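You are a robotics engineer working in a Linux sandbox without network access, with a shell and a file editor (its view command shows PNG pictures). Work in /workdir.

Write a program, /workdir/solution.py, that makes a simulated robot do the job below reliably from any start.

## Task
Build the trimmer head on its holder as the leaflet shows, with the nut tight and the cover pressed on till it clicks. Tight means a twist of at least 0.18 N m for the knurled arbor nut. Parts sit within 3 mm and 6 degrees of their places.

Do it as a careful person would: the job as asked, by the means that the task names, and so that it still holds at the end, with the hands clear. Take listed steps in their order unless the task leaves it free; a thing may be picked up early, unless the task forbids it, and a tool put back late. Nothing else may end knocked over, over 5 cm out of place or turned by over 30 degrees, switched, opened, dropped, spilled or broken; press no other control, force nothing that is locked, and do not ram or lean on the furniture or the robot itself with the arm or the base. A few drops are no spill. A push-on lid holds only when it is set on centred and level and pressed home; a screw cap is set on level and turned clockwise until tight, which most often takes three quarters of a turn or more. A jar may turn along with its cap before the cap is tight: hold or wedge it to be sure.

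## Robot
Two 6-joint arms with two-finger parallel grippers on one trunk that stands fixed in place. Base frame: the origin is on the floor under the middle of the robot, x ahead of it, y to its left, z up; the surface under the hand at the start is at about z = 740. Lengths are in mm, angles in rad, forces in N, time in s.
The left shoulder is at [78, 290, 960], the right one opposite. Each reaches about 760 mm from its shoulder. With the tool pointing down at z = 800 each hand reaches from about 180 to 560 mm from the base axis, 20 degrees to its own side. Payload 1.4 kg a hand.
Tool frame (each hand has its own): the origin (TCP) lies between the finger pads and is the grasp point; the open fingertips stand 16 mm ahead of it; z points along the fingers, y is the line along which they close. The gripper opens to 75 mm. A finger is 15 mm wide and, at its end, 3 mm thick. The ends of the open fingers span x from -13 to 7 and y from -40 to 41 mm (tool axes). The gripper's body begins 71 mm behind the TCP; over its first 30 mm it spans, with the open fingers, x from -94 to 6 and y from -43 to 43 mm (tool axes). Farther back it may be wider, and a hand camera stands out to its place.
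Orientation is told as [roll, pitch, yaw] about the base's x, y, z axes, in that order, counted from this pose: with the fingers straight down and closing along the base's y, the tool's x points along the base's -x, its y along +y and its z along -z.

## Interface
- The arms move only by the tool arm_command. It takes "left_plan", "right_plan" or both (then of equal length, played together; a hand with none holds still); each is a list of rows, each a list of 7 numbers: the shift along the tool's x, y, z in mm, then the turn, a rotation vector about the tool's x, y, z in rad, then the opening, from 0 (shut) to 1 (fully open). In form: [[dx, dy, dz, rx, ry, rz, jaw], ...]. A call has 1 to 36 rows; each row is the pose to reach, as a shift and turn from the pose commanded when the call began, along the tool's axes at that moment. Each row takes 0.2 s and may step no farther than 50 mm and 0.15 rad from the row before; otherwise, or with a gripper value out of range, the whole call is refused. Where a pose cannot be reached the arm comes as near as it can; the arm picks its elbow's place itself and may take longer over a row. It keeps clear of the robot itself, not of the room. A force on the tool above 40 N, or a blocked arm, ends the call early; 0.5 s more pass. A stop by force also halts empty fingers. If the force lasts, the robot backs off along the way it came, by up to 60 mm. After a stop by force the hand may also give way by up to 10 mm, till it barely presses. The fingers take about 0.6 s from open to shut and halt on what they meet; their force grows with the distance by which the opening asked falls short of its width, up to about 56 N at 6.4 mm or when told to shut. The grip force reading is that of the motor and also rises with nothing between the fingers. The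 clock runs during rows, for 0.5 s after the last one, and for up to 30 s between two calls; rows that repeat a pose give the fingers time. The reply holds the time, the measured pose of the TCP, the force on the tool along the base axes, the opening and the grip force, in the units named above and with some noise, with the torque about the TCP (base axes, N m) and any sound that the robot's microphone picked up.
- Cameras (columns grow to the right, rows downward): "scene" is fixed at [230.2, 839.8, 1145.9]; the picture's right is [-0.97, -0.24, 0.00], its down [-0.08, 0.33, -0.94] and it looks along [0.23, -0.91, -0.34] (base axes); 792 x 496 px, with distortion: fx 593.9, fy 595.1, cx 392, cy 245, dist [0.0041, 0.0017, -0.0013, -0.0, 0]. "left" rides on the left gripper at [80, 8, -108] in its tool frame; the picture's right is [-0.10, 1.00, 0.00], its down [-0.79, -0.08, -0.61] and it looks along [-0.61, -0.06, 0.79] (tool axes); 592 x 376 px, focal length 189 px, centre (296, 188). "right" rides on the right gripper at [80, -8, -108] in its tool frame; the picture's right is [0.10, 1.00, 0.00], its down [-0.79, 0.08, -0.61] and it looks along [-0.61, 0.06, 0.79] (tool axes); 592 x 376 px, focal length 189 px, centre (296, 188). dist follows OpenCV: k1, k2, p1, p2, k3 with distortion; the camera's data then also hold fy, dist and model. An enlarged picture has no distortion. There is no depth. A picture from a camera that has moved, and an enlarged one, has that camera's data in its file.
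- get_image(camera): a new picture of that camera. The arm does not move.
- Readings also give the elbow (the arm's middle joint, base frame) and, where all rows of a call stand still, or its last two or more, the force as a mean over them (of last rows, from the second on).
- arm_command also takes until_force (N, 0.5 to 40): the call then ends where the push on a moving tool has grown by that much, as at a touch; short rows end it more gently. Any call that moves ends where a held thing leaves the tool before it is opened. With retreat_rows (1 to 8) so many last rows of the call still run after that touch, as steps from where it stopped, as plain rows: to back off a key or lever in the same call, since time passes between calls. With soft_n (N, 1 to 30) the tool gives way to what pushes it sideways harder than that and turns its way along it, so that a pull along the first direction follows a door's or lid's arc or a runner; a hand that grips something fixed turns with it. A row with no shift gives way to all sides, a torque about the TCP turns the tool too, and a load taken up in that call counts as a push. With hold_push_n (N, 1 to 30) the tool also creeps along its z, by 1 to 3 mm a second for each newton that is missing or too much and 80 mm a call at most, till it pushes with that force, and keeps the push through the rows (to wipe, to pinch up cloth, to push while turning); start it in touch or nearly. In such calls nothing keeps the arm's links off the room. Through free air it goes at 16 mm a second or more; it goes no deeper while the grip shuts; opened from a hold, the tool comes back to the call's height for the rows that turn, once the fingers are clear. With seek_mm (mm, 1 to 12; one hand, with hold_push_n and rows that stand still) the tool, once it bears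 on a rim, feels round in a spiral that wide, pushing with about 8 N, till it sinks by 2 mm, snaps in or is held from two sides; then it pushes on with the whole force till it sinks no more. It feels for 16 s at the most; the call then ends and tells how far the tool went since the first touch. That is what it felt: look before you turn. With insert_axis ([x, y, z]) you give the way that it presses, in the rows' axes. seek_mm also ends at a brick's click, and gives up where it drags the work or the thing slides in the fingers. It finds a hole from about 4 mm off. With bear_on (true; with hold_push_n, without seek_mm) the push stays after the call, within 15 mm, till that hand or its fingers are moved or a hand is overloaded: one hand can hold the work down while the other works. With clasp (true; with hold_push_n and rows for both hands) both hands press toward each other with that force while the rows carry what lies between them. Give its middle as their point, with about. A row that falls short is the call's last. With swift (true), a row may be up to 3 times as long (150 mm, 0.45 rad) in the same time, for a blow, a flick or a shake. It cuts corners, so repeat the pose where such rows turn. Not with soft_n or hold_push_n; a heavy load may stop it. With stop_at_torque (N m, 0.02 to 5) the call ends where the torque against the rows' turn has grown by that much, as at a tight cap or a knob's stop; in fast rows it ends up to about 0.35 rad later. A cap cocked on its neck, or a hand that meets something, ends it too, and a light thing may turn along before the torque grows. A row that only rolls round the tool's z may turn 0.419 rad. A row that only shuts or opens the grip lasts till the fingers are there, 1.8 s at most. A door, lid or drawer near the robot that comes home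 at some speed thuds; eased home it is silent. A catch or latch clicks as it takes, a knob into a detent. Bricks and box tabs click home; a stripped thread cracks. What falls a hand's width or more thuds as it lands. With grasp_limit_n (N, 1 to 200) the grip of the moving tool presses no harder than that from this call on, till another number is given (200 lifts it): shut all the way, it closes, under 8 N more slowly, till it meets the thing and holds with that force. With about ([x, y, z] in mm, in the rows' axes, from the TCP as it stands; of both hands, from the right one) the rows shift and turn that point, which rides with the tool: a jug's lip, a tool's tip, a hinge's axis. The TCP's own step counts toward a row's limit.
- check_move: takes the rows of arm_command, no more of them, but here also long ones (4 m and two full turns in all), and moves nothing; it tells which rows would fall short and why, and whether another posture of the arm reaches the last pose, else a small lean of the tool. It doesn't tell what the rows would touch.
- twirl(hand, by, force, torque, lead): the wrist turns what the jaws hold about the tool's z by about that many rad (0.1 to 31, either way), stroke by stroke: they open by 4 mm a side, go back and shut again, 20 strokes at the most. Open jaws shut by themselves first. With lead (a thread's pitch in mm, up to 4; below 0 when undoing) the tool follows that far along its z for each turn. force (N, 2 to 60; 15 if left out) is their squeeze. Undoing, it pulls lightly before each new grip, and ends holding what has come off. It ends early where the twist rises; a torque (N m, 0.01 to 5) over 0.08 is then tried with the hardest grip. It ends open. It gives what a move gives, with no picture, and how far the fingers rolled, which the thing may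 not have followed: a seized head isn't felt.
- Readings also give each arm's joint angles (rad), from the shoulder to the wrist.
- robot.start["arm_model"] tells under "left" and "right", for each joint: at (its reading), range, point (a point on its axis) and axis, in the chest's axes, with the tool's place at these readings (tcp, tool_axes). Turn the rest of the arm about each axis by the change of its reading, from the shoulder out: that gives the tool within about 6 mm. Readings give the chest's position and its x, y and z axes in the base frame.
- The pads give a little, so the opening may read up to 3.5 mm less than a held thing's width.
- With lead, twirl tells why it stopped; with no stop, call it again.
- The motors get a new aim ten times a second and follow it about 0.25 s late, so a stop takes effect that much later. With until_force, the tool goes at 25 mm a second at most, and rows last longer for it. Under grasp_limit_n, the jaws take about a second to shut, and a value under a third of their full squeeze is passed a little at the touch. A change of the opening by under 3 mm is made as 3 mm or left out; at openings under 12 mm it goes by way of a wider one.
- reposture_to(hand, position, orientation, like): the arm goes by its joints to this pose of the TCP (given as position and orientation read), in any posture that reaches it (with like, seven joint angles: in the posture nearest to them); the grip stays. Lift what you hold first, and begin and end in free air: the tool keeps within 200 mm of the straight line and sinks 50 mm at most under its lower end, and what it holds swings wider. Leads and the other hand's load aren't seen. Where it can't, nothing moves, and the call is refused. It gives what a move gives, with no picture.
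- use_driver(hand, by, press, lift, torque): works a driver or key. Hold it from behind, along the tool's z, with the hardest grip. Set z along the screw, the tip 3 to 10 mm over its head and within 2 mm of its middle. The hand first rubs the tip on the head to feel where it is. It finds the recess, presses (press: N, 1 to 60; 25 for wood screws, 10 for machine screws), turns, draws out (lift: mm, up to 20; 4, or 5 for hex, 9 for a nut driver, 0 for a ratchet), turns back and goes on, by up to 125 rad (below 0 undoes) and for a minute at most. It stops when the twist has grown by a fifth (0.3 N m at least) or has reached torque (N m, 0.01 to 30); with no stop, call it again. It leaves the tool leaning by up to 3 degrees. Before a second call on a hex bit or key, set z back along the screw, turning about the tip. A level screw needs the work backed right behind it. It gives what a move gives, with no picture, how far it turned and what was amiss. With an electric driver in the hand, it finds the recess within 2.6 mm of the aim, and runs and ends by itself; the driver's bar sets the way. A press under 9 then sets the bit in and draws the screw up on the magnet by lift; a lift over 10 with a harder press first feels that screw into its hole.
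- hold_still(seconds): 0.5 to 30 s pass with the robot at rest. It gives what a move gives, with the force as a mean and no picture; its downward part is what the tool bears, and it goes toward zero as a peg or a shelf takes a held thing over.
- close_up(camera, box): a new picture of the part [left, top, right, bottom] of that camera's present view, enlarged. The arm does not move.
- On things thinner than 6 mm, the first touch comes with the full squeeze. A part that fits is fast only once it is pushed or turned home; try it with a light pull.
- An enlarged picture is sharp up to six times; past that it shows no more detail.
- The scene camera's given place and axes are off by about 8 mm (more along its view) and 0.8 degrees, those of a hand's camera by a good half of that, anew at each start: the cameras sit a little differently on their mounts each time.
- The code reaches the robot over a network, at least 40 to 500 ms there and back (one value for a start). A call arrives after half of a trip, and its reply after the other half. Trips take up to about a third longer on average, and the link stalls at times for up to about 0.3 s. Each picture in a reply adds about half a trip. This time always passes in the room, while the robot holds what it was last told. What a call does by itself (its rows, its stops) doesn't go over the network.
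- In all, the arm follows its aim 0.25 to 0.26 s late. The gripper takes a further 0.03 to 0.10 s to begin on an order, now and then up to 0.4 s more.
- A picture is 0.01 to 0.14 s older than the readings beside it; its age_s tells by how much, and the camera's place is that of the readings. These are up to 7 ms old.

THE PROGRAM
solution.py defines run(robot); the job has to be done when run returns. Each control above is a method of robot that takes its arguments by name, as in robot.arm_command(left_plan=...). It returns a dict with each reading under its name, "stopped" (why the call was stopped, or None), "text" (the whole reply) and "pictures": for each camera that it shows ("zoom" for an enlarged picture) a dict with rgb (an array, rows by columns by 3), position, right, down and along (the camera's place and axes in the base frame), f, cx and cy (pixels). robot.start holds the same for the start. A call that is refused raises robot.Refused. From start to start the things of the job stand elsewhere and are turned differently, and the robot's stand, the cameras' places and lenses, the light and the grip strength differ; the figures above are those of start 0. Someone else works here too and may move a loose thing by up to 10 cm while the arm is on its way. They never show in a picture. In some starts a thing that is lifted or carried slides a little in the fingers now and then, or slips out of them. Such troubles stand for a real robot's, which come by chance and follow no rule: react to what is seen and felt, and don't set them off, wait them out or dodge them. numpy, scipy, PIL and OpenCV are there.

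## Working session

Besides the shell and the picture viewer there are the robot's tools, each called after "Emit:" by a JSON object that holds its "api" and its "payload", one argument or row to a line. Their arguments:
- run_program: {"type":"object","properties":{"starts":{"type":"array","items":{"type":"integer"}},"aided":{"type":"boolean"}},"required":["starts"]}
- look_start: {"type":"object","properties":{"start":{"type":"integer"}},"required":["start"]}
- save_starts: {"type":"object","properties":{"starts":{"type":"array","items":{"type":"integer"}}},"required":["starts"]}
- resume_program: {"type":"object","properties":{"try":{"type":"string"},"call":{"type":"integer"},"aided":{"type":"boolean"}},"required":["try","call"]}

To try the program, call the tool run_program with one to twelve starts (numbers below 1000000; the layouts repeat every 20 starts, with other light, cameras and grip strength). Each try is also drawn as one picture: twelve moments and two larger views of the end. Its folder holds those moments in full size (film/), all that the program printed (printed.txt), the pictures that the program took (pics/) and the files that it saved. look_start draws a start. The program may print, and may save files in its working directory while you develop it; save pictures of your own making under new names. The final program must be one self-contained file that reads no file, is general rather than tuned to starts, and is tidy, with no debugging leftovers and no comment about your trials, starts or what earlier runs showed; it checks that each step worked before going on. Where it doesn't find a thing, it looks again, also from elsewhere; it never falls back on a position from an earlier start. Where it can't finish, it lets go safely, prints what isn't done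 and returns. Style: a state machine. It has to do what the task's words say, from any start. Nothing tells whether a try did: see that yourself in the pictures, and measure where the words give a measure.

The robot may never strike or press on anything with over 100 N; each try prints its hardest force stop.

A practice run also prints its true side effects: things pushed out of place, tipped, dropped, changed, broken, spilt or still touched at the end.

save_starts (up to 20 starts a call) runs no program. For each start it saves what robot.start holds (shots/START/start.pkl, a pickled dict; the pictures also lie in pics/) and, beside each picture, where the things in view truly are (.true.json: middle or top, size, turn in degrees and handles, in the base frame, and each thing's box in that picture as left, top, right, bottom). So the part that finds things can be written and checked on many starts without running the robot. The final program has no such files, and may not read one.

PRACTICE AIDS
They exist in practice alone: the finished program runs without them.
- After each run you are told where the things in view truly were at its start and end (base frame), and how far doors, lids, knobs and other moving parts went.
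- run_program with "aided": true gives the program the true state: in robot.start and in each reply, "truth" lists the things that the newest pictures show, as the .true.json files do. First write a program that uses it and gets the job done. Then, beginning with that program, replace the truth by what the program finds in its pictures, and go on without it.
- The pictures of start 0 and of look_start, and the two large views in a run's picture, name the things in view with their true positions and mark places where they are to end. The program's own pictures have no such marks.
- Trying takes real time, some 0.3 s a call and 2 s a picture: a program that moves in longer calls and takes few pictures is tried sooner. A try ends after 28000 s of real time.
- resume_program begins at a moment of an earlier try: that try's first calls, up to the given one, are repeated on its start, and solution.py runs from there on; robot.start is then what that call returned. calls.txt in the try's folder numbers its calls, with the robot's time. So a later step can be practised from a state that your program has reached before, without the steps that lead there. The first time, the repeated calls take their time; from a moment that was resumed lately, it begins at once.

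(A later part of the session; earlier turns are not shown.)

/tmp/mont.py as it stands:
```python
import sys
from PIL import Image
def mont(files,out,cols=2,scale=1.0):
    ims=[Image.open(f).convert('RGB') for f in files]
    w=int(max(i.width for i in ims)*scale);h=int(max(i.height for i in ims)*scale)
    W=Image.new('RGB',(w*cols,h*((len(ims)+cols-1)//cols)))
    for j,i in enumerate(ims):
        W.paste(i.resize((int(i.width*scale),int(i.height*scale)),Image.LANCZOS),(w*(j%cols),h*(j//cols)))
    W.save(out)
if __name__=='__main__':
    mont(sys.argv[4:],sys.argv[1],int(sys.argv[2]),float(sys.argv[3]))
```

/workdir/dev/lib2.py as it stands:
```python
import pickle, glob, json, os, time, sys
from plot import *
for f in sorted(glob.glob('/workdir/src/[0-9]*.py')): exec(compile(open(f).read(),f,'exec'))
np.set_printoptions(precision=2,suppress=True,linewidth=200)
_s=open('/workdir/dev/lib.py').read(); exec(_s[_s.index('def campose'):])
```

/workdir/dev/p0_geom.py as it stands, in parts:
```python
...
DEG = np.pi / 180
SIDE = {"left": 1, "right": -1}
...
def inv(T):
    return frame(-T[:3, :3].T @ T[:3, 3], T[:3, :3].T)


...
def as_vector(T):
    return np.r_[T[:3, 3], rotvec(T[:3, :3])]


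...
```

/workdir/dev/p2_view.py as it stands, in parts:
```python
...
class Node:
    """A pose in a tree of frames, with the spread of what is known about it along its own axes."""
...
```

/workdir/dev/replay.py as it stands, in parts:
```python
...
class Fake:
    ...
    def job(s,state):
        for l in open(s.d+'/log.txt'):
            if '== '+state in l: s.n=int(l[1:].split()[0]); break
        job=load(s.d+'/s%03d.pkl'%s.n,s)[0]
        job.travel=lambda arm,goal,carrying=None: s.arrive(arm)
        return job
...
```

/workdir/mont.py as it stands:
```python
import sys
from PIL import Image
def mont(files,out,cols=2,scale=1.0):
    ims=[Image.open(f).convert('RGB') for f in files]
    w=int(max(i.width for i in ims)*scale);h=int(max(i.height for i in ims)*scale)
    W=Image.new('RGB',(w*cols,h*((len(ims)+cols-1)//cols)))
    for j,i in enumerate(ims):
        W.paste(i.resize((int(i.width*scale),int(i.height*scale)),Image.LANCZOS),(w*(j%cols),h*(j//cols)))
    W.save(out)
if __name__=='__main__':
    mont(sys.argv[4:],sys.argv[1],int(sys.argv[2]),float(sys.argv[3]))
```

```bash
cd /workdir && cat src/40_vision.py src/45_camera.py; cat dev/topple.py; cat dev/replay.py
```

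```text
# ---------------------------------------------------------------- fitting shapes to pictures

EDGE_FLOOR, EDGE_FULL = 3.0, 12.0


def edge_quality(strength):
    excess = np.maximum(strength - EDGE_FLOOR, 0)
    return excess / (excess + EDGE_FULL)


class Node:
    """A pose in a tree of frames. Its six unknowns are shifts along and turns about its own axes."""

    units = np.repeat([1, DEG], 3)

    def __init__(self, local, parent=None, shape=None):
        self.local, self.parent, self.shape = local, parent, shape

    @property
    def pose(self):
        return self.local if self.parent is None else self.parent.pose @ self.local

    def chain(self):
        return [self] + (self.parent.chain() if self.parent else [])

    def twists(self):
        """For each unknown a column: how the base's origin moves and how things turn with it."""
        pose = self.pose
        axes = pose[:3, :3]
        return np.block([[axes, np.cross(pose[:3, 3], axes.T).T], [np.zeros((3, 3)), axes]])

    def nudge(self, step):
        self.local = self.local @ as_frame(step)


class View:
    """One picture, tied to the node of the camera that took it."""

    def __init__(self, picture, node):
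        self.node, self.rgb = node, np.asarray(picture["rgb"])
        self.f, self.centre = picture["f"], np.array([picture["cx"], picture["cy"]]) - 0.5
        self.size = np.array(self.rgb.shape[1::-1])
        self.tones = np.sqrt(self.rgb.astype(np.float32) + 6) * 16
        self.levels = {}

    def project(self, points):
        local = apply(inv(self.node.pose), points)
        depth = np.maximum(local[..., 2:], 1e-3)
        return self.centre + self.f * local[..., :2] / depth, depth[..., 0]

    def scale(self, thing):
        """Pixels to the mm at the thing."""
        return self.f / max(self.project(apply(thing.pose, thing.shape.middle))[1], 30)

    def within(self, pixels, border=0.0):
        return np.all((pixels >= border) & (pixels <= self.size - 1 - border), axis=-1)

    def smoothed(self, blur):
        if blur not in self.levels:
            self.levels[blur] = cv2.GaussianBlur(self.tones, (0, 0), blur)
        return self.levels[blur]

    def outline(self, thing, others=(), step=4.0, limit=500):
        """The visible edge points of a thing in its own frame, and their normals in the picture."""
        pose, eye = thing.pose, self.node.pose[:3, 3]
        spacing = max(step / self.scale(thing), thing.shape.radius * 25 / limit)
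        points, along = thing.shape.contour(apply(inv(pose), eye), spacing)
        world = apply(pose, points)
        pixels, depth = self.project(world)
        tangents = (self.project(apply(pose, points + along * 0.1))[0] - pixels) * depth[:, None] / self.f * 10
        length = np.linalg.norm(tangents, axis=1)
        keep = self.within(pixels, 3) & (depth > 10) & (length > 0.25)
        for other in dict.fromkeys([thing, *others]):
            back = inv(other.pose)
            keep[keep] = ~other.shape.hides(apply(back, eye), apply(back, world[keep]))
        return points[keep], tangents[keep, ::-1] * [1, -1] / length[keep, None]

    def profiles(self, pixels, normals, reach, blur):
        """The strength of the edge at each offset along the normals, and those offsets."""
        step = max(0.5, blur / 2)
        offsets = np.arange(-np.ceil(reach / step) - 2, np.ceil(reach / step) + 3) * step
        line = pixels[:, None] + offsets[:, None] * normals[:, None]
        tangents = normals[:, None, ::-1] * [1, -1]
        left, middle, right = (
            cv2.remap(self.smoothed(blur), (line + tangents * k * (0.7 + blur)).astype(np.float32), None,
                      cv2.INTER_CUBIC, borderMode=cv2.BORDER_REPLICATE) for k in (-1, 0, 1))
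        mean = (left + middle + right) / 3
        across = np.linalg.norm(mean[:, 2:] - mean[:, :-2], axis=2) / (2 * step)
        along = np.linalg.norm(right - left, axis=2)[:, 1:-1] / (2 * (0.7 + blur))
        return across * across ** 2 / (across ** 2 + 4 * along ** 2 + 1e-6) * (0.6 + blur), offsets[1:-1]

    def colours(self, pixels):
        u, v = pixels[self.within(pixels)].astype(int).T
        return (self.smoothed(1.4)[v, u] / 16) ** 2

    def bench_colour(self):
        """The colour that the grey bench has in this picture; None if it hardly shows."""
        colours = self.colours(self.project(bench_spots())[0])
        return np.median(colours, axis=0) if len(colours) >= 5 else None

    def tinted(self, kind, pose):
        """The share of a part's picture that has its colour."""
        corners = self.project(apply(pose, kind.shape.vertices))[0]
        mask = np.zeros(self.rgb.shape[:2], np.uint8)
        cv2.fillConvexPoly(mask, cv2.convexHull(np.clip(corners, -1e4, 1e4).astype(np.int32)), 1)
        return float(kind.tint(*(self.rgb[mask > 0] * self.node.balance).T).sum() / max(mask.sum(), 1))

    def edge_maps(self, shrink):
        """For eight directions, how much each place of the shrunken picture looks like such an edge."""
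        if ("maps", shrink) not in self.levels:
            size = np.round(self.size / shrink).astype(int)
            small = cv2.GaussianBlur(cv2.resize(self.tones, size, interpolation=cv2.INTER_AREA), (0, 0), 0.6)
            gx, gy = (cv2.Sobel(small, -1, *order) / 8 for order in ((1, 0), (0, 1)))
            slopes = [np.linalg.norm(gx * np.cos(a) + gy * np.sin(a), axis=2) for a in np.arange(8) * np.pi / 8]
            maps = [edge_quality(1.4 * (slopes[k] - 1.5 * slopes[k - 4])).astype(np.float32) for k in range(8)]
            maps = [cv2.GaussianBlur(m, (0, 0), 0.7) - 0.7 * cv2.GaussianBlur(m, (0, 0), 4) for m in maps]
            maps = np.pad(np.array(maps)[:, 1:-1, 1:-1], ((0, 0), (1, 1), (1, 1)))
            self.levels["maps", shrink] = maps, size / self.size
        return self.levels["maps", shrink]


class Match:
    """The edges found near a thing's outline in one view."""

    def __init__(self, view, thing, others, reach):
        self.view, self.thing = view, thing
        blur = 0.8 if reach < 9 else 1.4 if reach < 25 else 2.4
        self.points, self.normals = view.outline(thing, others)
        self.pixels = view.project(apply(thing.pose, self.points))[0]
        if not len(self.points):
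            self.offsets = self.quality = np.zeros((0, 1))
            return
        strength, offsets = view.profiles(self.pixels, self.normals, reach, blur)
        before, peak, after = strength[:, :-2], strength[:, 1:-1], strength[:, 2:]
        quality = edge_quality(peak) * ((peak >= before) & (peak > after))
        fine = np.clip((before - after) / (2 * (before - 2 * peak + after) - 1e-9), -0.5, 0.5)
        best = np.argsort(-quality, axis=1)[:, :6]
        self.quality = np.take_along_axis(quality, best, 1)
        self.offsets = np.take_along_axis(offsets[1:-1] + fine * (offsets[1] - offsets[0]), best, 1)

    def residuals(self, width):
        """Each point's distance to its likely edge, and its weight."""
        self.world = apply(self.thing.pose, self.points)
        pixels, self.depth = self.view.project(self.world)
        gaps = self.offsets - np.sum((pixels - self.pixels) * self.normals, axis=1)[:, None]
        likely = self.quality * np.exp(-0.5 * (gaps / width) ** 2)
        total = likely.sum(1)
        self.support = likely.max(1)
        return (likely * gaps).sum(1) / (total + 1e-9), total / (total + 0.25)

    def slopes(self):
        """How the residuals change with each point's place in the base frame."""
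        camera = self.view.node.pose
        local = apply(inv(camera), self.world)
        inward = -np.sum(self.normals * local[:, :2], axis=1) / self.depth
        return (np.c_[self.normals, inward] * self.view.f / self.depth[:, None]) @ camera[:3, :3].T


class Belief:
    """A Kalman filter over the unknowns of many nodes, fed with the edges in pictures."""

    def __init__(self):
        self.blocks, self.covariance = {}, np.zeros((0, 0))
        self.random = np.random.default_rng(0)

    def assume(self, node, spread):
        """Forget what was learnt of the node's error and give it this spread (mm and degrees)."""
        if node not in self.blocks:
            self.blocks[node] = slice(len(self.covariance), len(self.covariance) + 6)
            self.covariance = np.pad(self.covariance, (0, 6))
        self.covariance[self.blocks[node]] = self.covariance[:, self.blocks[node]] = 0
        self.loosen(node, np.maximum(spread, 1e-3))

    def loosen(self, node, spread):
        self.covariance[self.blocks[node], self.blocks[node]] += np.diag((spread * node.units) ** 2)

    def remember(self):
        return self.covariance.copy(), {node: dict(vars(node)) for node in self.blocks}

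    def recall(self, memory):
        self.covariance = memory[0].copy()
        for node, state in memory[1].items():
            vars(node).update(state)

    def twists(self, thing, seen_from):
        """How the thing moves against another node with each unknown."""
        twists = np.zeros((6, len(self.covariance)))
        for sign, end in ((1, thing), (-1, seen_from)):
            for node in end.chain():
                if node in self.blocks:
                    twists[:, self.blocks[node]] += sign * node.twists()
        return twists

    def observe(self, view, thing, pose):
        """Learn that the thing shows in the view about where it would at this pose."""
        here, there = (apply(T, thing.shape.middle) for T in (thing.pose, pose))
        ray = there - view.node.pose[:3, 3]
        across = np.linalg.svd(ray[None])[2][1:]
        self.learn(np.c_[across, np.cross(here, across)] @ self.twists(thing, view.node), across @ (there - here), 1.2)

    def learn(self, rows, values, spread):
        """Learn that these weighted sums of the unknowns have these values, within the spread."""
        expected = rows @ self.covariance @ rows.T + np.eye(len(rows)) * spread ** 2
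        gain = self.covariance @ rows.T @ np.linalg.inv(expected)
        self.correct(gain @ values)
        self.covariance = self.covariance - gain @ rows @ self.covariance

    def tie(self, node, rows, spread):
        """Learn that these weighted sums of one node's unknowns are nil, within the spread."""
        self.learn(rows @ np.eye(len(self.covariance))[self.blocks[node]], np.zeros(len(rows)), spread)

    def correct(self, step):
        for node, block in self.blocks.items():
            node.nudge(step[block])

    @contextmanager
    def jolted(self, node, size):
        """Start from another likely error of the node; what the pictures leave of that is taken back afterwards."""
        block, step = self.blocks[node], np.zeros(len(self.covariance))
        step[block] = size * self.random.multivariate_normal(np.zeros(6), self.covariance[block, block])
        pull = np.linalg.solve(self.covariance, step)
        self.correct(step)
        yield
        self.correct(-self.covariance @ pull)

    def doubt(self, view, thing):
        """The spread, in pixels, of where the thing shows in the view."""
        world = apply(thing.pose, thing.shape.middle + np.r_[np.eye(3), -np.eye(3)] * thing.shape.radius / 2)
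        twists, camera = self.twists(thing, view.node), view.node.pose
        across = [np.c_[np.tile(axis, (6, 1)), np.cross(world, axis)] @ twists for axis in camera[:3, :2].T]
        variance = sum(np.sum(rows @ self.covariance * rows, axis=1).mean() for rows in across)
        return np.sqrt(variance) * view.f / max(view.project(world)[1].mean(), 50)

    def fit(self, pairs, others=(), widest=np.inf):
        """Move the nodes till the outlines of the (view, thing) pairs lie on edges; gives each one's support.

        The others may hide the things. Edges are sought no farther than widest (mm) from an outline."""
        scales = [view.scale(thing) for view, thing in pairs]
        doubts = [min(2 * self.doubt(*pair), widest * scale, 60) for pair, scale in zip(pairs, scales)]
        stiffness, moved = np.linalg.inv(self.covariance), np.zeros(len(self.covariance))
        for shrink in (1, 2.3, 5, 12, 30):
            finest = [max(0.5 * scale, 2.5) for scale in scales]
            spans = np.maximum(np.array(doubts) / shrink, finest)
            matches = [Match(view, thing, others, 1.3 * span) for (view, thing), span in zip(pairs, spans)]
            for part in (0.6, 0.5, 0.4, 0.3, 0.25, 0.25):
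                normal, pull = stiffness.copy(), -stiffness @ moved
                for match, span in zip(matches, spans):
                    width = max(span * part, 0.7)
                    gaps, weights = match.residuals(width)
                    weights = weights / (width ** 2 * (2 + weights.sum() / 100))
                    slopes = match.slopes()
                    rows = np.c_[slopes, np.cross(match.world, slopes)]
                    twists = self.twists(match.thing, match.view.node)
                    normal += twists.T @ (rows.T @ (rows * weights[:, None])) @ twists
                    pull += twists.T @ (rows.T @ (gaps * weights))
                step = np.linalg.solve(normal, pull)
                moved += step
                self.correct(step)
            if np.all(spans <= finest):
                break
        covariance = np.linalg.inv(normal)
        self.covariance = (covariance + covariance.T) / 2
        return [float(match.support.sum() / max(len(match.support), 15)) for match in matches]


def own_share(pixels, normals):
    """Weights under which edges that fall on one line of the picture count only once."""
    gaps = pixels[:, None] - pixels
    distances = np.linalg.norm(gaps, axis=2)
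    spacing = np.median(np.diagonal(distances, 1))
    across = np.sum(gaps * normals[:, None], axis=2)
    overlap = np.maximum(1 - distances / (2.5 * spacing + 1), 0) * np.exp(-across ** 2 / 2) * (normals @ normals.T) ** 4
    return np.minimum((2.5 + 1 / spacing) / overlap.sum(1), 1.2)


def evidence(view, thing, others):
    """How many of the picture's edges the thing explains where it is."""
    match = Match(view, thing, others, 3.0)
    if len(match.points) < 12:
        return 0.0
    match.residuals(max(0.15 * view.scale(thing), 0.7))
    return float(own_share(match.pixels / 3, match.normals) @ (match.support - 0.05))


def scan(view, thing, reach, yaws=(0.0,), others=(), grain=1.0, level=True):
    """Try the thing at offsets, level or else across the view; gives each turn's best score and pose, best first."""
    start, camera = thing.pose, view.node.pose
    maps, factor = view.edge_maps(max(1.0, np.round(grain * view.scale(thing) * 1.5) / 2))
    steps = np.arange(-reach, reach + grain / 2, grain)
    offsets = np.stack(np.meshgrid(steps, steps, [0.0]), -1).reshape(-1, 3)
    if not level:
        ray = apply(start, thing.shape.middle) - camera[:3, 3]
        offsets = offsets @ np.linalg.svd(ray[None])[2][::-1]
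    shifts = (offsets @ camera[:3, :3]).astype(np.float32).T[:, :, None]
    found, count = [], 8.0
    for yaw in yaws:
        pose = frame(start[:3, 3], rot((0, 0, yaw)) @ start[:3, :3])
        points, normals = view.outline(Node(pose, shape=thing.shape), others, step=2.0, limit=200)
        count += len(points) / len(yaws)
        if len(points) < 12:
            found.append((0.0, pose))
            continue
        directions = np.round(np.arctan2(normals[:, 1], normals[:, 0]) * 8 / np.pi).astype(int) % 8
        x, y, depth = apply(inv(camera) @ pose, points).astype(np.float32).T[:, None] + shifts
        u, v = (np.clip((along * view.f / np.maximum(depth, 1) + middle + 0.5) * k, 0, size - 1).astype(int)
                for along, middle, k, size in zip((x, y), view.centre, factor, maps.shape[:0:-1]))
        scores = maps[directions, v, u] @ own_share(view.project(apply(pose, points))[0] * factor, normals)
        found.append((float(scores.max()), frame(offsets[scores.argmax()]) @ pose))
    return [(score / count, pose) for score, pose in sorted(found, key=lambda entry: -entry[0])]


def distinct(found, apart):
    """The poses of the best-scoring entries, without those that are not apart from a better one."""
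    poses = []
    for _, pose in sorted(found, key=lambda entry: -entry[0]):
        if all(apart(pose, other) for other in poses):
            poses.append(pose)
    return poses


class Camera(Node):
    def __init__(self, name, picture, local, parent=None):
        super().__init__(local, parent)
        self.name, self.whole = name, View(picture, self)
        grey = self.whole.bench_colour()
        self.balance = np.ones(3) if grey is None else grey.mean() / grey

    def box(self, robot, middle, zoom):
        """An enlarged picture around a pixel of the whole view."""
        half = self.whole.size / np.clip(zoom, 1.05, 6) / 2
        middle = np.clip(middle, half, self.whole.size - half)
        reply = robot.close_up(camera=self.name, box=np.r_[middle - half, middle + half].tolist())
        return View(reply["pictures"]["zoom"], self)

    def frame_in(self, robot, points, margin):
        """The closest picture of these points and so many mm around them; None if they are out of sight."""
        pixels, depth = self.whole.project(points)
        if depth.min() < 20 or not self.whole.within(pixels.mean(0)):
            return None
        border = margin * self.whole.f / depth.mean()
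        low, high = np.maximum(pixels.min(0) - border, 0), np.minimum(pixels.max(0) + border, self.whole.size)
        return self.box(robot, (low + high) / 2, (self.whole.size / (high - low)).min())




class DevJob(Job):
    """Practice only: lays the small parts on their sides, then has the program stand them up."""
    def seat_of(self, part):
        if self.fitted(HOUSING) and self.fitted(HOUSING)[0].parent is self.world.holder: return super().seat_of(part)
        return self.world.holder.pose @ shift(z=part.kind.seat) @ turn(z=np.pi / 2)
    def knock(self, tipped, spin=0.0, drop=0):
        part, w = self.part, self.world; rng = w.belief.random; true = part.guises[0]
        Job.find(self); self.grasp = self.plan(part); self.hover(50)
        if not w.confirm(part, self.arm.camera, part.pose, 20): raise Trouble('dev: not seen')
        kind = part.kind
        if not kind.tipped:
            if kind is not EYELET: spin = rng.uniform(-1, 1) + np.pi / 2 + heading(part.pose)
            kind = replace(kind.toppled(0, spin), grip_height=12); part.local = part.local @ turn(z=-spin)
        kind = replace(kind, tipped=tipped); part.kind, part.shape, part.guises = kind, kind.shape, [kind]
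        try:
            self.ways_to_raise = lambda p: [(g, -12 * abs(g.end_lean - g.lean)) for g, c in Job.ways_to_raise(self, p)]
            self.grasp = self.plan(part); self.hover(self.grasp.opening(kind)); w.look(self.arm, [], part, fingers=True); self.origin = self.grip_pose()
            self.take(); arm = self.arm; lean = self.grasp.end_lean; obstacles = w.obstacles(); spot = apply(self.origin, PINCH)
            for k in range(3000):
                pose = leaning(spot + np.r_[rng.normal(size=2) * min(20 + k / 5, 160), 0], rng.uniform(-2, 2), lean)
                if arm.effort(pose, 50) < 5 and crowding(pose, 60, obstacles) < 1 and pose[0, 3] > 330: break
            self.origin = pose; self.put_back(); arm.set_gap(arm.gap + 16); DEV.snap(self)
        finally:
            vars(self).pop('ways_to_raise'); part.guises = [true]; part.may_have_toppled()
        part.parent = None; part.kind, part.shape = true, true.shape
    def calibrate(self):
        state = super().calibrate()
        self.world.belief.random = np.random.default_rng(int(self.world.holder.place[0] * 1000))
        if QUICK: self.todo = self.todo[2:6]
        twice = self.world.belief.random.random() < 0.5
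        self.knocks = {2: [(1.57, 0)] + [(-1.0, 0)] * twice, 3: [(1.57, 0)], 4: [(1.57, np.pi / 2)], 5: [(1.57, 0)]}
        return state
    def find(self):
        knocks = self.knocks.get(self.world.parts.index(self.part))
        if knocks:
            DEV.log('KNOCK', knocks[0]); self.knock(*knocks.pop(0)); DEV.log('KNOCKED'); self.setbacks = 0
            return self.find
        return super().find()
    def take(self):
        if QUICK and not self.part.kind.tipped:
            DEV.log('STANDS', self.part.kind.name, self.setbacks); print('stands', self.part.kind.name, self.setbacks); self.todo.pop(0); self.begin_part()
            return self.find if self.todo else self.finish
        return super().take()
exec(open('/workdir/dev/lib2.py').read())
_w=open('/workdir/dev/wrap.py').read(); exec(_w[:_w.index('def run(robot)')])
DEV.log=staticmethod(lambda *a:None); LOG=[]
def _m(world,supports,note=''): LOG.append(supports)
DEV.measured=staticmethod(_m)
def pic(f):
    p=json.load(open(f[:-3]+'json')); p['rgb']=cv2.imread(f)[...,::-1].copy(); return p
class Fake:
    Refused=KeyError
    def __init__(s,d):
        s.d=d; calls=[l.split() for l in open(d+'/calls.txt')]
        s.zooms=dict(zip([int(c[0]) for c in calls if c[-1]=='close_up'],sorted(glob.glob(d+'/pics/*zoom.png'),key=lambda f:int(f.split('/')[-1].split('_')[0]))))
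        s.track=pickle.load(open(d+'/track.pkl','rb')); s.n=0
    def close_up(s,camera,box):
        s.n=min(k for k in s.zooms if k>s.n); return {'pictures':{'zoom':pic(s.zooms[s.n])}}
    def arrive(s,arm):
        nxt=min(k for k in s.zooms if k>s.n)
        for r in s.track:
            if s.n<r['call']<nxt and r['side']==arm.side:
                T=forward(arm.side,r['q'])[0]; a=arm.side
                arm.note({a+'_position':T[:3,3],a+'_orientation':Rotation.from_matrix(T[:3,:3]@DOWN).as_euler('xyz'),a+'_finger_gap':r['opening'],a+'_wrist_force':[0,0,0],a+'_torque':[0,0,0],'text':''})
    def job(s,state):
        for l in open(s.d+'/log.txt'):
            if '== '+state in l: s.n=int(l[1:].split()[0]); break
        job=load(s.d+'/s%03d.pkl'%s.n,s)[0]
        job.travel=lambda arm,goal,carrying=None: s.arrive(arm)
        return job
def fmt(supports): return ','.join('%s%s %d'%(v.node.name[0],t.kind.name.split()[-1][:1] if hasattr(t,'kind') else 'f',x*100) for (v,t),x in supports.items())
```

```bash
cd /workdir && for d in runs/044_*; do echo "== $d"; grep -c confirmed $d/log.txt; grep -i "confirmed" $d/log.txt | grep -i spool | cut -c1-160; grep SETBACK $d/log.txt; done; grep -v "guess\|candidates" runs/044_start404/log.txt | cut -c1-220 | head -70
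```

```text
== runs/044_start218
9
[8 3s]   v002 confirmed wound spool 208 s:spoo 61
[9 3s]   v003 confirmed spool housing 176 s:hous 49
[10 3s]   v004 confirmed spool cover 199 s:cove 73
[13 3s]   v007 confirmed spool spring 115 s:spri 39
== runs/044_start301
9
[7 3s]   v002 confirmed wound spool 174 s:spoo 51
[8 3s]   v003 confirmed spool housing 147 s:hous 50
[9 3s]   v004 confirmed spool cover 168 s:cove 53
[12 3s]   v007 confirmed spool spring 131 s:spri 32
== runs/044_start404
27
[6 3s]   v002 confirmed wound spool 207 s:spoo 62
[7 3s]   v003 confirmed spool housing 164 s:hous 49
[8 3s]   v004 confirmed spool cover 178 s:cove 71
[11 3s]   v007 confirmed spool spring 116 s:spri 41
[28 65s]   v013 confirmed wound spool 207 s:spoo 62
[29 65s]   v014 confirmed spool housing 167 s:hous 50
[30 65s]   v015 confirmed spool cover 178 s:cove 72
[33 65s]   v018 confirmed spool spring 114 s:spri 40
[49 123s]   v024 confirmed wound spool 206 s:spoo 62
[50 123s]   v025 confirmed spool housing 164 s:hous 49
[51 123s]   v026 confirmed spool cover 178 s:cove 71
[54 123s]   v029 confirmed spool spring 112 s:spri 40
[19 55s] SETBACK the right hand does not see the holder
[40 113s] SETBACK the right hand does not see the holder
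== runs/044_start405
9
[6 3s]   v002 confirmed wound spool 181 s:spoo 54
[7 3s]   v003 confirmed spool housing 129 s:hous 47
[8 3s]   v004 confirmed spool cover 148 s:cove 49
[11 3s]   v007 confirmed spool spring 106 s:spri 34
== runs/044_start406
9
[7 2s]   v002 confirmed wound spool 212 s:spoo 61
[8 2s]   v003 confirmed spool housing 162 s:hous 49
[9 2s]   v004 confirmed spool cover 176 s:cove 54
[12 2s]   v007 confirmed spool spring 140 s:spri 34
== runs/044_start407
9
[6 3s]   v002 confirmed wound spool 182 s:spoo 54
[7 3s]   v003 confirmed spool housing 156 s:hous 46
[8 3s]   v004 confirmed spool cover 182 s:cove 66
[11 3s]   v007 confirmed spool spring 118 s:spri 35
== runs/044_start408
9
[7 3s]   v002 confirmed wound spool 203 s:spoo 58
[8 3s]   v003 confirmed spool housing 151 s:hous 55
[9 3s]   v004 confirmed spool cover 174 s:cove 57
[12 3s]   v007 confirmed spool spring 151 s:spri 35
== runs/044_start6012
8
[11 2s]   v002 confirmed spool housing 158 s:hous 43
[12 2s]   v003 confirmed spool cover 170 s:cove 61
[15 2s]   v006 confirmed spool spring 105 s:spri 32
[0 0s] == survey:cup
[5 3s]   v001 confirmed holder 99 s:hold 43
[6 3s]   v002 confirmed wound spool 207 s:spoo 62
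[7 3s]   v003 confirmed spool housing 164 s:hous 49
[8 3s]   v004 confirmed spool cover 178 s:cove 71
[9 3s]   v005 confirmed guard cup 117 s:cup 51
[10 3s]   v006 confirmed arbor nut 75 s:nut 54
[11 3s]   v007 confirmed spool spring 116 s:spri 41
[13 3s]   v008 confirmed line eyelet 76 s:eyel 49
[15 3s]   v009 confirmed line eyelet 86 s:eyel 49
[15 3s] == calibrate:cup
[17 55s]   v010  r:f 76,f 78
[19 55s]   v011 0/12 r:hold 15 | s:hold 49,f 69,f 72
[19 55s] 
[19 55s] SETBACK the right hand does not see the holder
[19 55s] == recover:cup
[22 63s] == survey:cup
[27 65s]   v012 confirmed holder 99 s:hold 43
[28 65s]   v013 confirmed wound spool 207 s:spoo 62
[29 65s]   v014 confirmed spool housing 167 s:hous 50
[30 65s]   v015 confirmed spool cover 178 s:cove 72
[31 65s]   v016 confirmed guard cup 113 s:cup 50
[32 65s]   v017 confirmed arbor nut 74 s:nut 54
[33 65s]   v018 confirmed spool spring 114 s:spri 40
[35 65s]   v019 confirmed line eyelet 75 s:eyel 46
[36 65s]   v020 confirmed line eyelet 88 s:eyel 49
[36 65s] == calibrate:cup
[38 113s]   v021  r:f 77,f 81
[40 113s]   v022 0/10 r:hold 16 | s:hold 49,f 67,f 63
[40 113s] 
[40 113s] SETBACK the right hand does not see the holder
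[40 113s] == recover:cup
[43 121s] == survey:cup
[48 123s]   v023 confirmed holder 98 s:hold 43
[49 123s]   v024 confirmed wound spool 206 s:spoo 62
[50 123s]   v025 confirmed spool housing 164 s:hous 49
[51 123s]   v026 confirmed spool cover 178 s:cove 71
[52 123s]   v027 confirmed guard cup 113 s:cup 50
[53 123s]   v028 confirmed arbor nut 74 s:nut 54
[54 123s]   v029 confirmed spool spring 112 s:spri 40
[56 123s]   v030 confirmed line eyelet 75 s:eyel 47
[57 123s]   v031 confirmed line eyelet 89 s:eyel 50
[57 123s] == calibrate:cup
[59 171s]   v032  r:f 77,f 79
[61 171s]   v033 5/6 r:hold 50 | s:hold 50,f 73,f 78
[63 176s]   v034  r:f 76,f 66
[65 176s]   v035 0/1 r:hold 49 | s:hold 47,f 74,f 32
[69 186s]   v036  l:f 84,f 71
[71 186s]   v037 0/1 l:hold 56 | s:hold 50,f 67,f 80
[73 189s]   v038  l:f 60,f 82
[75 189s]   v039 0/1 l:hold 52 | s:hold 46,f 44,f 45
[75 189s] == find:cup
[75 189s] cpu 133 [('holder', [548.1, -6.8, 740.1], 0), ('cup', [348.4, 106.5, 739.7], 0), ('housing', [470.3, 313.7, 740.1], 105), ('nut', [492.5, -201.2, 739.8], 0), ('eyelet', [590.1, 109.8, 740.0], 86), ('eyelet', [4
```

```bash
cd /workdir && cat dev/t60.py; echo ----; cat dev/t51.py; echo ---; cat src/50_arm.py
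```

```text
import os; os.environ['OMP_NUM_THREADS']='1'; os.environ['OPENBLAS_NUM_THREADS']='1'
exec(open('/workdir/dev/replay.py').read())
cv2.setNumThreads(1)
from multiprocessing import Pool
def one(a):
    d,side,seed,mode=a
    LOG.clear(); f=Fake(d); job=f.job('calibrate'); w=job.world; arm=w.arms[side]; b=w.belief
    l=next(l for l in open(d+'/log.txt') if re.search(r'v\d+  %s:f'%side[0],l)); n=int(l[1:].split()[0])
    f.n=max([k for k in f.zooms if k<n]); f.arrive(arm)
    rng=np.random.default_rng(seed+int(d[-3:])*10)
    if seed:
        k=b.blocks[arm.camera]; arm.camera.nudge(np.linalg.cholesky(b.covariance[k,k])@rng.normal(size=6)*0.7)
    if mode=='new':
        ok=w.sight_fingers(arm); return min(LOG[-1].values()) if ok else 0
    points = np.concatenate([apply(finger.pose, FINGER.vertices[:16]) for finger in arm.fingers])
    view = arm.camera.frame_in(f, points, 15)
    pairs=[(view, finger) for finger in arm.fingers]
    if mode=='old': s=b.fit(pairs, arm.fingers)
    elif mode=='best': s=list(w.match_best(pairs,pairs,arm.camera,np.zeros(6)).values())
    elif mode=='measure': s=list(w.measure(pairs,pairs,arm.camera,np.zeros(6)).values())
    return min(s)
if __name__=='__main__':
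  D=sorted(glob.glob('/workdir/runs/03[678]_*'))
  with Pool(2) as p:
    for mode in sys.argv[1:]:
        t0=time.time(); jobs=[(d,side,s,mode) for d in D for side in SIDE for s in range(4)]; r=np.array(p.map(one,jobs))
        print(mode,'bad',(r<0.4).sum(),'of',len(r),'%.0fs'%(time.time()-t0),[(j[0][-3:],j[1][0],j[2],int(x*100)) for j,x in zip(jobs,r) if x<0.4],flush=True)
----
import os; os.environ['OMP_NUM_THREADS']='1'; os.environ['OPENBLAS_NUM_THREADS']='1'
exec(open('/workdir/dev/replay.py').read())
cv2.setNumThreads(1)
from multiprocessing import Pool
O={}
@contextmanager
def jolted(self,node,size):
    block, step = self.blocks[node], np.zeros(len(self.covariance))
    if O['full']: step=size*np.linalg.cholesky(self.covariance)@self.random.normal(size=len(step))
    else: step[block] = size * self.random.multivariate_normal(np.zeros(6), self.covariance[block, block])
    pull = np.linalg.solve(self.covariance, step)
    self.correct(step)
    yield
    self.correct(-self.covariance @ pull)
Belief.jolted=jolted
def match(self, pairs):
    for view, thing in pairs:
        doubt = self.doubt(view.node, thing)
        if doubt > 3:
            reach = min(O['k'] * doubt, O['cap'])
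            grain = max(reach / O['n'], 0.6)
            score, pose = scan(view, thing, reach, others=self.blockers(), grain=grain, level=False)[0]
            if score > 0.05:
                self.belief.observe(view, thing, pose)
    return self.belief.fit(pairs, self.blockers(), widest=6)
Workplace.match=match
def one(a):
    d,seed,opt=a; O.update(opt)
    LOG.clear(); f=Fake(d); later=f.job('calibrate'); n=f.n; job=f.job('survey'); w=job.world; arm=w.arms['right']; b=w.belief
    for s in SIDE: w.arms[s].hand.follow(later.world.arms[s].hand.joints)
    l=next(l for l in open(d+'/log.txt') if 'candidates holder' in l); f.n=int(l[1:].split()[0]); xy=eval(l[l.index('[('):])[0][1]
    w.confirm(w.holder,w.scene,upright((*xy,BENCH_Z))); f.n=n
    if not w.holder.parent: return -1
    rng=np.random.default_rng(seed+int(d[-3:])*10)
    b.correct(np.linalg.cholesky(b.covariance)@rng.normal(size=len(b.covariance))*0.8)
    f.arrive(arm); w.sight_fingers(arm)
    return w.look(arm,[w.holder],fingers=True)[0]
if __name__=='__main__':
  D=sorted(glob.glob('/workdir/runs/03[46]_*'))
  with Pool(2) as p:
    for opt in eval(sys.argv[1]):
        t0=time.time(); jobs=[(d,s,opt) for d in D for s in range(6)]; r=np.array(p.map(one,jobs))
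        print(opt,'bad',(r<0.31).sum(),'weak',(r<0.42).sum(),'of',len(r),'%.0fs'%(time.time()-t0),[j[0][-3:] for j,x in zip(jobs,r) if x<0.31],flush=True)
---
# ---------------------------------------------------------------- the arms

UPPER_ARM, FOREARM, ELBOW_KINK = 264.0, np.hypot(245, 60), np.arctan2(60, 245)
WRIST_TO_TCP = np.array([44.0, 0.0, 166.3])
JOINT_LOW = np.array([-2.5, -1.5, ELBOW_KINK + 0.1, -1.5, 0.1, -2.0])
JOINT_HIGH = np.array([2.9, 2.0, 3.0, 1.5, 3.05, 2.0])
STIFFNESS = np.array([80, 80, 80, 10, 10, 10]) * 1000.0   # N mm / rad
TRAIL = np.array([4.5, 10, 9, 8, 7, 6]) * 1e-3            # rad by which friction holds a joint behind its aim
PLAY = np.array([2.5, 0, 0, 0, 0, 0]) * 1e-3              # rad by which a link trails its motor
SHAKE = np.array([14, 28, -28, 32, 30, 25]) * 1e-3        # rad of shaking that frees each joint
ROW_LIMIT = np.array([45.0, 0.14])                        # mm and rad in one row of a plan
FULL_GAP = 75.0
PINCH = np.array([-1.5, 0.0, 12.0])                       # the spot of the fingertips that takes a part


class Trouble(Exception):
    """A step did not go as it should."""


def forward(side, joints):
    """The tool's pose at these joint angles, and each joint's twist."""
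    s = SIDE[side]
    links = ((frame(SHOULDER * [1, s, 1]), (0, 0, -s)), (shift(20), (0, 1, 0)), (shift(z=UPPER_ARM), (0, 1, 0)),
             (shift(-60, 0, 245), (0, 1, 0)), (frame((0, 0, 74), [[-1, 0, 0], [0, 0, s], [0, s, 0]]), (s, 0, 0)),
             (np.eye(4), (0, 0, s)))
    pose, points, axes = np.eye(4), [], []
    for (link, axis), angle in zip(links, joints):
        pose = pose @ link @ turn(*np.multiply(axis, angle))
        points.append(pose[:3, 3])
        axes.append(pose[:3, :3] @ axis)
    return pose @ frame(DOWN @ WRIST_TO_TCP, DOWN), np.c_[np.cross(points, axes), axes].T


def jacobian(side, joints, point):
    """How each joint shifts a point of the tool's frame."""
    pose, twists = forward(side, joints)
    return twists[:3] + np.cross(twists[3:].T, apply(pose, point)).T


def inverse(side, pose):
    """The joint angles for a tool pose, elbow up; the elbow comes out straight where it is too far."""
    s = SIDE[side]
    x, y, z = apply(pose, -WRIST_TO_TCP) - SHOULDER * [1, s, 1]
    bearing = np.arctan2(y, x)
    wrist = rot((0, 0, -bearing)) @ pose[:3, :3] @ DOWN
    pitch = np.arctan2(wrist[0, 2], wrist[2, 2])
    out, up = np.hypot(x, y) - 20 + 74 * np.sin(pitch), z + 74 * np.cos(pitch)
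    bend = np.arccos(np.clip((out ** 2 + up ** 2 - UPPER_ARM ** 2 - FOREARM ** 2) / (2 * UPPER_ARM * FOREARM), -1, 1))
    shoulder = np.arctan2(out, up) - np.arctan2(FOREARM * np.sin(bend), UPPER_ARM + FOREARM * np.cos(bend))
    elbow = bend + ELBOW_KINK
    return np.array([-s * bearing, shoulder, elbow, np.pi + pitch - shoulder - elbow,
                     np.pi / 2 - s * np.arcsin(np.clip(wrist[1, 2], -1, 1)), s * np.arctan2(wrist[1, 0], wrist[1, 1])])


def leaning(place, yaw, lean):
    """The tool's pose with its pinch at the place, closing level, the fingers leaning away along the yaw."""
    return frame(place, rot((0, 0, yaw)) @ rot((0, -lean, 0)) @ DOWN) @ frame(-PINCH)


def camera_pose(picture):
    u, _, v = np.linalg.svd(np.c_[picture["right"], picture["down"], picture["along"]])
    return frame(picture["position"], u @ v)


def read_pose(reply, side):
    axes = Rotation.from_euler("xyz", reply[side + "_orientation"]).as_matrix() @ DOWN
    return frame(reply[side + "_position"], axes)


class Hand(Node):
    """A tool's true pose: that of the read joint angles plus offsets, which are its unknowns."""

    units = np.full(6, DEG)

    def __init__(self, side, joints):
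        super().__init__(None)
        self.side, self.joints, self.offsets, self.slack = side, joints, np.zeros(6), np.zeros(6)
        self.nudge(0)

    def twists(self):
        return self.joint_twists

    def nudge(self, step):
        self.offsets = self.offsets + step
        self.local, self.joint_twists = forward(self.side, self.joints + self.offsets + self.slack)

    def follow(self, joints, shaken=False):
        self.slack = np.clip(self.slack + self.joints - joints, -PLAY, PLAY) * (not shaken)
        self.joints = joints
        self.nudge(0)


class Arm:
    """Moves one hand to true poses, making up for the joints' offsets, sag, friction and play."""

    def __init__(self, robot, side, belief):
        self.robot, self.side, self.belief = robot, side, belief
        pose, picture = read_pose(robot.start, side), robot.start["pictures"][side]
        self.hand = Hand(side, inverse(side, pose))
        self.camera = Camera(side, picture, inv(pose) @ camera_pose(picture), self.hand)
        self.fingers = [Node(np.eye(4), self.hand, FINGER) for _ in range(2)]
        self.body = Node(np.eye(4), self.hand, BODY)
        self.doubt_readings()
        self.aim, self.sag, self.empty_sag = self.hand.joints, np.zeros(6), np.zeros(6)
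        self.opening, self.parked, self.clicked = FULL_GAP, False, False
        self.note(robot.start)

    @property
    def pose(self):
        return self.hand.pose

    def doubt_readings(self):
        """The joints may be off by degrees, but so that the fingertips are off by millimetres at an easy pose."""
        self.belief.assume(self.hand, (1.3, 2, 2.5, 3.5, 2.2, 2.2))
        easy = inverse(self.side, frame((300, 220 * SIDE[self.side], 820), DOWN))
        self.belief.tie(self.hand, jacobian(self.side, easy, np.zeros(3)), 7)
        self.belief.assume(self.camera, (3.5, 3.5, 8, 0.5, 0.5, 0.5))

    def note(self, reply):
        """Take in the readings of a reply."""
        joints = inverse(self.side, read_pose(reply, self.side))
        moved = np.abs(joints - self.hand.joints)
        self.belief.loosen(self.hand, (np.minimum(moved / 2, 0.002) + 0.006 * moved + 0.0002) / DEG)
        self.hand.follow(joints)
        self.gap = reply[self.side + "_finger_gap"]
        self.force = np.array(reply.get(self.side + "_mean force", reply[self.side + "_wrist_force"]))
        self.torque = np.array(reply[self.side + "_torque"])
        self.clicked |= bool(re.search("heard.*(snap|click)", reply["text"]))
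        self.fingers[0].local = shift(y=self.gap / 2)
        self.fingers[1].local = shift(y=-self.gap / 2) @ np.diag([1.0, -1, 1, 1])

    def joints_for(self, pose):
        return inverse(self.side, pose) - self.hand.offsets

    def leeway(self, pose):
        """How far, in rad, the tightest joint is from its limit at this pose."""
        joints = inverse(self.side, pose)
        both = np.array([joints, joints - self.hand.offsets])
        return min((both - JOINT_LOW).min(), (JOINT_HIGH - both).min())

    def effort(self, pose, lift):
        """How awkward a pose is for the arm, if it also has to rise by so much from there."""
        leeway = min(self.leeway(pose), self.leeway(shift(z=lift) @ pose))
        joints = inverse(self.side, pose)
        return (np.inf if leeway < 0.1 else 0.3 / leeway) + (joints[4] - np.pi / 2) ** 2 + 0.4 * joints[5] ** 2

    def strain(self, joints, point, force):
        """The change of aim that makes a point of the tool's frame press with this force (N)."""
        return jacobian(self.side, joints, point).T @ force / STIFFNESS

    def at_ease(self):
        """The aim at which no joint is urged to move."""
        return self.hand.joints + self.sag

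    def stride(self, one, other):
        """The shift and the turn of the tool between two sets of joint angles."""
        step = as_vector(inv(forward(self.side, one)[0]) @ forward(self.side, other)[0])
        return np.linalg.norm(step.reshape(2, 3), axis=1)

    def play(self, aims, rest=2, **options):
        """Run through these joint aims, one to a row, and stay on the last for so many more rows."""
        path = [self.aim]
        for aim in np.clip(list(aims) + [aims[-1]] * rest, JOINT_LOW, JOINT_HIGH):
            path += list(np.linspace(path[-1], aim, int((self.stride(path[-1], aim) / ROW_LIMIT).max()) + 2)[1:])
        for batch in np.array_split(path[1:], (len(path) + 34) // 36):
            origin, jaw = inv(forward(self.side, self.aim)[0]), self.opening / FULL_GAP
            rows = [[*as_vector(origin @ forward(self.side, aim)[0]).tolist(), jaw] for aim in batch]
            reply = self.robot.arm_command(**{self.side + "_plan": rows}, **options)
            self.aim, self.parked = batch[-1], False
            self.note(reply)
            if reply["stopped"] or "out of reach" in reply["text"]:
                self.aim = self.hand.joints
                raise Trouble(reply["stopped"] or "the arm has fallen short")

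    def follow(self, path, push=0.0, point=PINCH, rest=2):
        """Run through these joint angles, aiming ahead by what each joint will trail, and push down by so many N."""
        DEV.before = self.hand.joints  #DEV
        ways = np.tanh(np.diff([self.hand.joints + self.hand.slack, *path], axis=0) / 0.0005)
        strains = [self.strain(joints, point, -push * UP) for joints in path]
        self.play(np.array(path) + self.sag + ways * (TRAIL + PLAY) + strains, rest)
        DEV.track(self, "follow", path, ways, push, rest)  #DEV
        if np.abs(path[-1] - self.hand.joints).max() > 0.25:
            self.aim = self.hand.joints
            raise Trouble("the arm is not where it was sent")

    def learn_sag(self, joints, gain):
        """Take it to heart by how much the joints have missed these angles."""
        self.sag = np.clip(self.sag + gain * (joints - self.hand.joints), -0.02, 0.02)

    def go(self, pose, pace=30.0, straight=False, **options):
        """Go to a pose at so many mm a row, evenly in the joints or else in a straight line."""
        if self.leeway(pose) < 0:
            raise Trouble("a pose is out of reach")
        start = self.pose
        first, last = self.joints_for(start), self.joints_for(pose)

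        def along(part):
            return self.joints_for(blend(start, pose, part)) if straight else first + (last - first) * part

        samples = [along(part) for part in np.linspace(0, 1, 7)]
        count = int(6 * max((self.stride(a, b) / (pace, 0.1)).max() for a, b in zip(samples, samples[1:]))) + 1
        self.follow([along((k + 1) / count) for k in range(count)], **options)

    def rise(self, height, pace=12.0):
        """Go straight up by so much, or as far as the arm reaches."""
        while height > 10 and self.leeway(shift(z=height) @ self.pose) < 0.05:
            height -= 2
        self.go(shift(z=height) @ self.pose, pace, straight=True)

    def swing(self, point):
        """How a point of the tool moves for each mm that the shoulder lets it sink, and the turn that this takes."""
        column = jacobian(self.side, self.hand.joints, point)[:, 1]
        return column / -column[2], 1 / -column[2]

    def settle(self, pose, point, above, within):
        """Bring a point of the tool's frame to where the shoulder alone would lower it to its place at the pose.

        Joints that stick cannot be nudged finely, so they are shaken round their aims, ever less, till they rest
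        there. Tells whether the arm had to move."""
        goal, sag = apply(pose, point), self.sag
        for tried in range(8):
            here = apply(self.pose, point)
            slope, height = self.swing(point)[0], here[2] - goal[2]
            miss = np.linalg.norm(here + slope * height - goal)
            askew = np.linalg.norm(rotvec(pose[:3, :3] @ self.pose[:3, :3].T))
            if miss < within * (1 + tried / 8) and abs(height - above) < 1.2 + above / 3 and askew < 1.2 * DEG:
                break
            joints, slack = self.joints_for(shift(*(-slope * above)) @ pose), self.hand.slack
            self.play([joints + self.sag + SHAKE * (-1) ** k * (1 - k / 14) for k in range(15)], rest=1)
            DEV.track(self, "shake", [joints], None, 0, 1)  #DEV
            self.belief.loosen(self.hand, np.abs(slack) / DEG)
            self.hand.follow(self.hand.joints, shaken=True)
            self.learn_sag(joints, 0.4)
        else:
            self.sag = sag
        DEV.log("   settle", tried, "h %.1f" % height, (here + slope * height - goal)[:2], self.sag * 1000)  #DEV
        return tried > 0

    def sink(self, point, depth):
        """Lower a point of the tool by the shoulder alone, so that the other joints stay as they are."""
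        shoulder = np.eye(6)[1]
        start, angle = self.at_ease() + shoulder * TRAIL, self.swing(point)[1] * depth
        self.play(np.linspace(start, start + shoulder * angle, int(abs(depth) / 2.5) + 2), rest=3)

    def bear(self, point, push, wiggle=0.0):
        """Press a point of the tool down, and all round sideways, by so many N."""
        forces = [(0, 0, -push * part) for part in (0.3, 0.6, 0.85, 1, 1)]
        if wiggle:
            sizes = wiggle * np.r_[np.linspace(0.3, 1, 13), 0.8, 0.5, 0.2, 0]
            forces += [rot((0, 0, k * np.pi / 3)) @ (size, 0, -push) for k, size in enumerate(sizes)]
        self.play([self.at_ease() + self.strain(self.hand.joints, point, force) for force in forces], rest=3)

    def relax(self):
        for _ in range(2):
            self.play([self.at_ease()])

    def set_gap(self, gap, **options):
        self.opening = float(np.clip(gap, 0, FULL_GAP))
        self.play([self.at_ease()], rest=3, **options)

    def park_pose(self):
        return leaning((410, SHOULDER[1] * SIDE[self.side], 1195), 0, 70 * DEG)

    def park_by_joints(self):
        """Go to the park pose in a way that also makes the commanded pose known."""
        pose = self.park_pose()
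        joints = inverse(self.side, pose)
        reply = self.robot.reposture_to(
            hand=self.side, position=pose[:3, 3].tolist(), like=np.insert(joints, 2, 0).tolist(),
            orientation=Rotation.from_matrix(pose[:3, :3] @ DOWN).as_euler("xyz").tolist())
        self.note(reply)
        self.aim, self.parked = joints, True
```

```bash
cd /workdir && cat > dev/t70.py <<'E'
import os; os.environ['OMP_NUM_THREADS']='1'; os.environ['OPENBLAS_NUM_THREADS']='1'
exec(open('/workdir/dev/replay.py').read())
for d in sorted(glob.glob('/workdir/runs/044_*')):
    f=Fake(d); job=f.job('find'); w=job.world
    f0=Fake(d); j0=f0.job('calibrate'); w0=j0.world
    for s in SIDE:
        b=w0.belief; k=b.blocks[w0.arms[s].hand]; o=w.arms[s].hand.offsets
        print(d[-4:],s[0],np.round(o/DEG,1),'maha %.1f'%np.sqrt(o@np.linalg.solve(b.covariance[k,k],o)), 'cam',np.round(as_vector(inv(w0.arms[s].camera.local)@w.arms[s].camera.local)/Node.units,1), 'holder',np.round(w.holder.place-w0.holder.place,1))
E
python dev/t70.py; python mont.py /tmp/m.png 1 0.6 runs/044_start404/v011.jpg runs/044_start404/v033.jpg
```

```text
t218 l [ 1.4  2.9 -4.7  1.3  0.6 -4.3] maha 4.1 cam [-0.9  0.3 -7.4  0.6 -0.1 -0.3] holder [-1.3  8.6  0.2]
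t218 r [-1.1 -1.1  2.2 -0.6  1.9 -0.2] maha 2.6 cam [ 1.9  4.9  9.4  0.   0.1 -0.3] holder [-1.3  8.6  0.2]
t301 l [ 0.4 -0.1  0.3 -1.9  1.5  1.3] maha 1.4 cam [-7.3 -0.6  6.5  0.1 -0.7 -0.2] holder [-8.2  2.5 -0.1]
t301 r [-0.8  3.4 -4.9  3.9  0.7 -2.1] maha 3.4 cam [-0.2  0.5 11.2  0.3  0.1  0.2] holder [-8.2  2.5 -0.1]
t404 l [ 0.2  2.6 -3.5  3.7  0.7 -3. ] maha 2.6 cam [-2.6 -4.2 -4.8  0.7 -0.2 -0. ] holder [-18.4   1.5  -0.1]
t404 r [-1.8  1.8 -2.3  4.7 -1.  -3.1] maha 3.1 cam [ 5.4 -0.8  5.4  0.8  0.2  0.3] holder [-18.4   1.5  -0.1]
t405 l [-0.8  0.2  0.2  0.8  0.4 -3.5] maha 2.1 cam [-3.   3.   5.   0.4  0.   0.1] holder [-14.6  -6.5  -0.3]
t405 r [-1.   3.9 -5.4  4.9 -1.2 -0.9] maha 3.5 cam [ 1.8 -0.5  4.4  0.1 -0.2  0.8] holder [-14.6  -6.5  -0.3]
t406 l [-0.5  0.3 -0.3 -1.5  0.6 -1.4] maha 1.6 cam [-0.   0.6 -0.3  0.1 -0.7 -0.4] holder [-4.4 -3.1  0.7]
t406 r [ 0.8 -1.   1.7 -4.7 -0.  -2.8] maha 2.6 cam [-2.1 -4.2  3.8  0.1  0.1  0.1] holder [-4.4 -3.1  0.7]
t407 l [ 1.3 -1.8  2.9 -3.5  2.8  1. ] maha 2.5 cam [ 2.5  0.9 -2.1 -0.2  0.2  0.2] holder [9.  1.3 0.3]
t407 r [ 0.2  0.2 -0.1 -0.3  1.6 -0.2] maha 0.9 cam [ 1.9 -1.8  7.2  0.7  0.2 -0.2] holder [9.  1.3 0.3]
t408 l [ 0.3 -1.8  3.4 -3.  -0.2 -2.2] maha 2.4 cam [ 0.3 -2.3  3.7  0.4 -0.2  0.2] holder [-1.1 -5.   0. ]
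t408 r [-2.5  4.2 -5.8  7.6 -2.  -1.2] maha 4.5 cam [-3.3 -3.5  5.   0.5  0.2 -0.1] holder [-1.1 -5.   0. ]
6012 l [-0.3  2.4 -3.5  3.4 -0.6 -0.3] maha 2.2 cam [-2.3  0.2 -0.1  0.3  0.3  0.4] holder [-11.4  -0.9  -0.4]
6012 r [-0.9  1.9 -2.2  3.8  1.8 -0.2] maha 2.4 cam [ 1.8 -1.5  9.7  0.7  0.5 -0. ] holder [-11.4  -0.9  -0.4]
```

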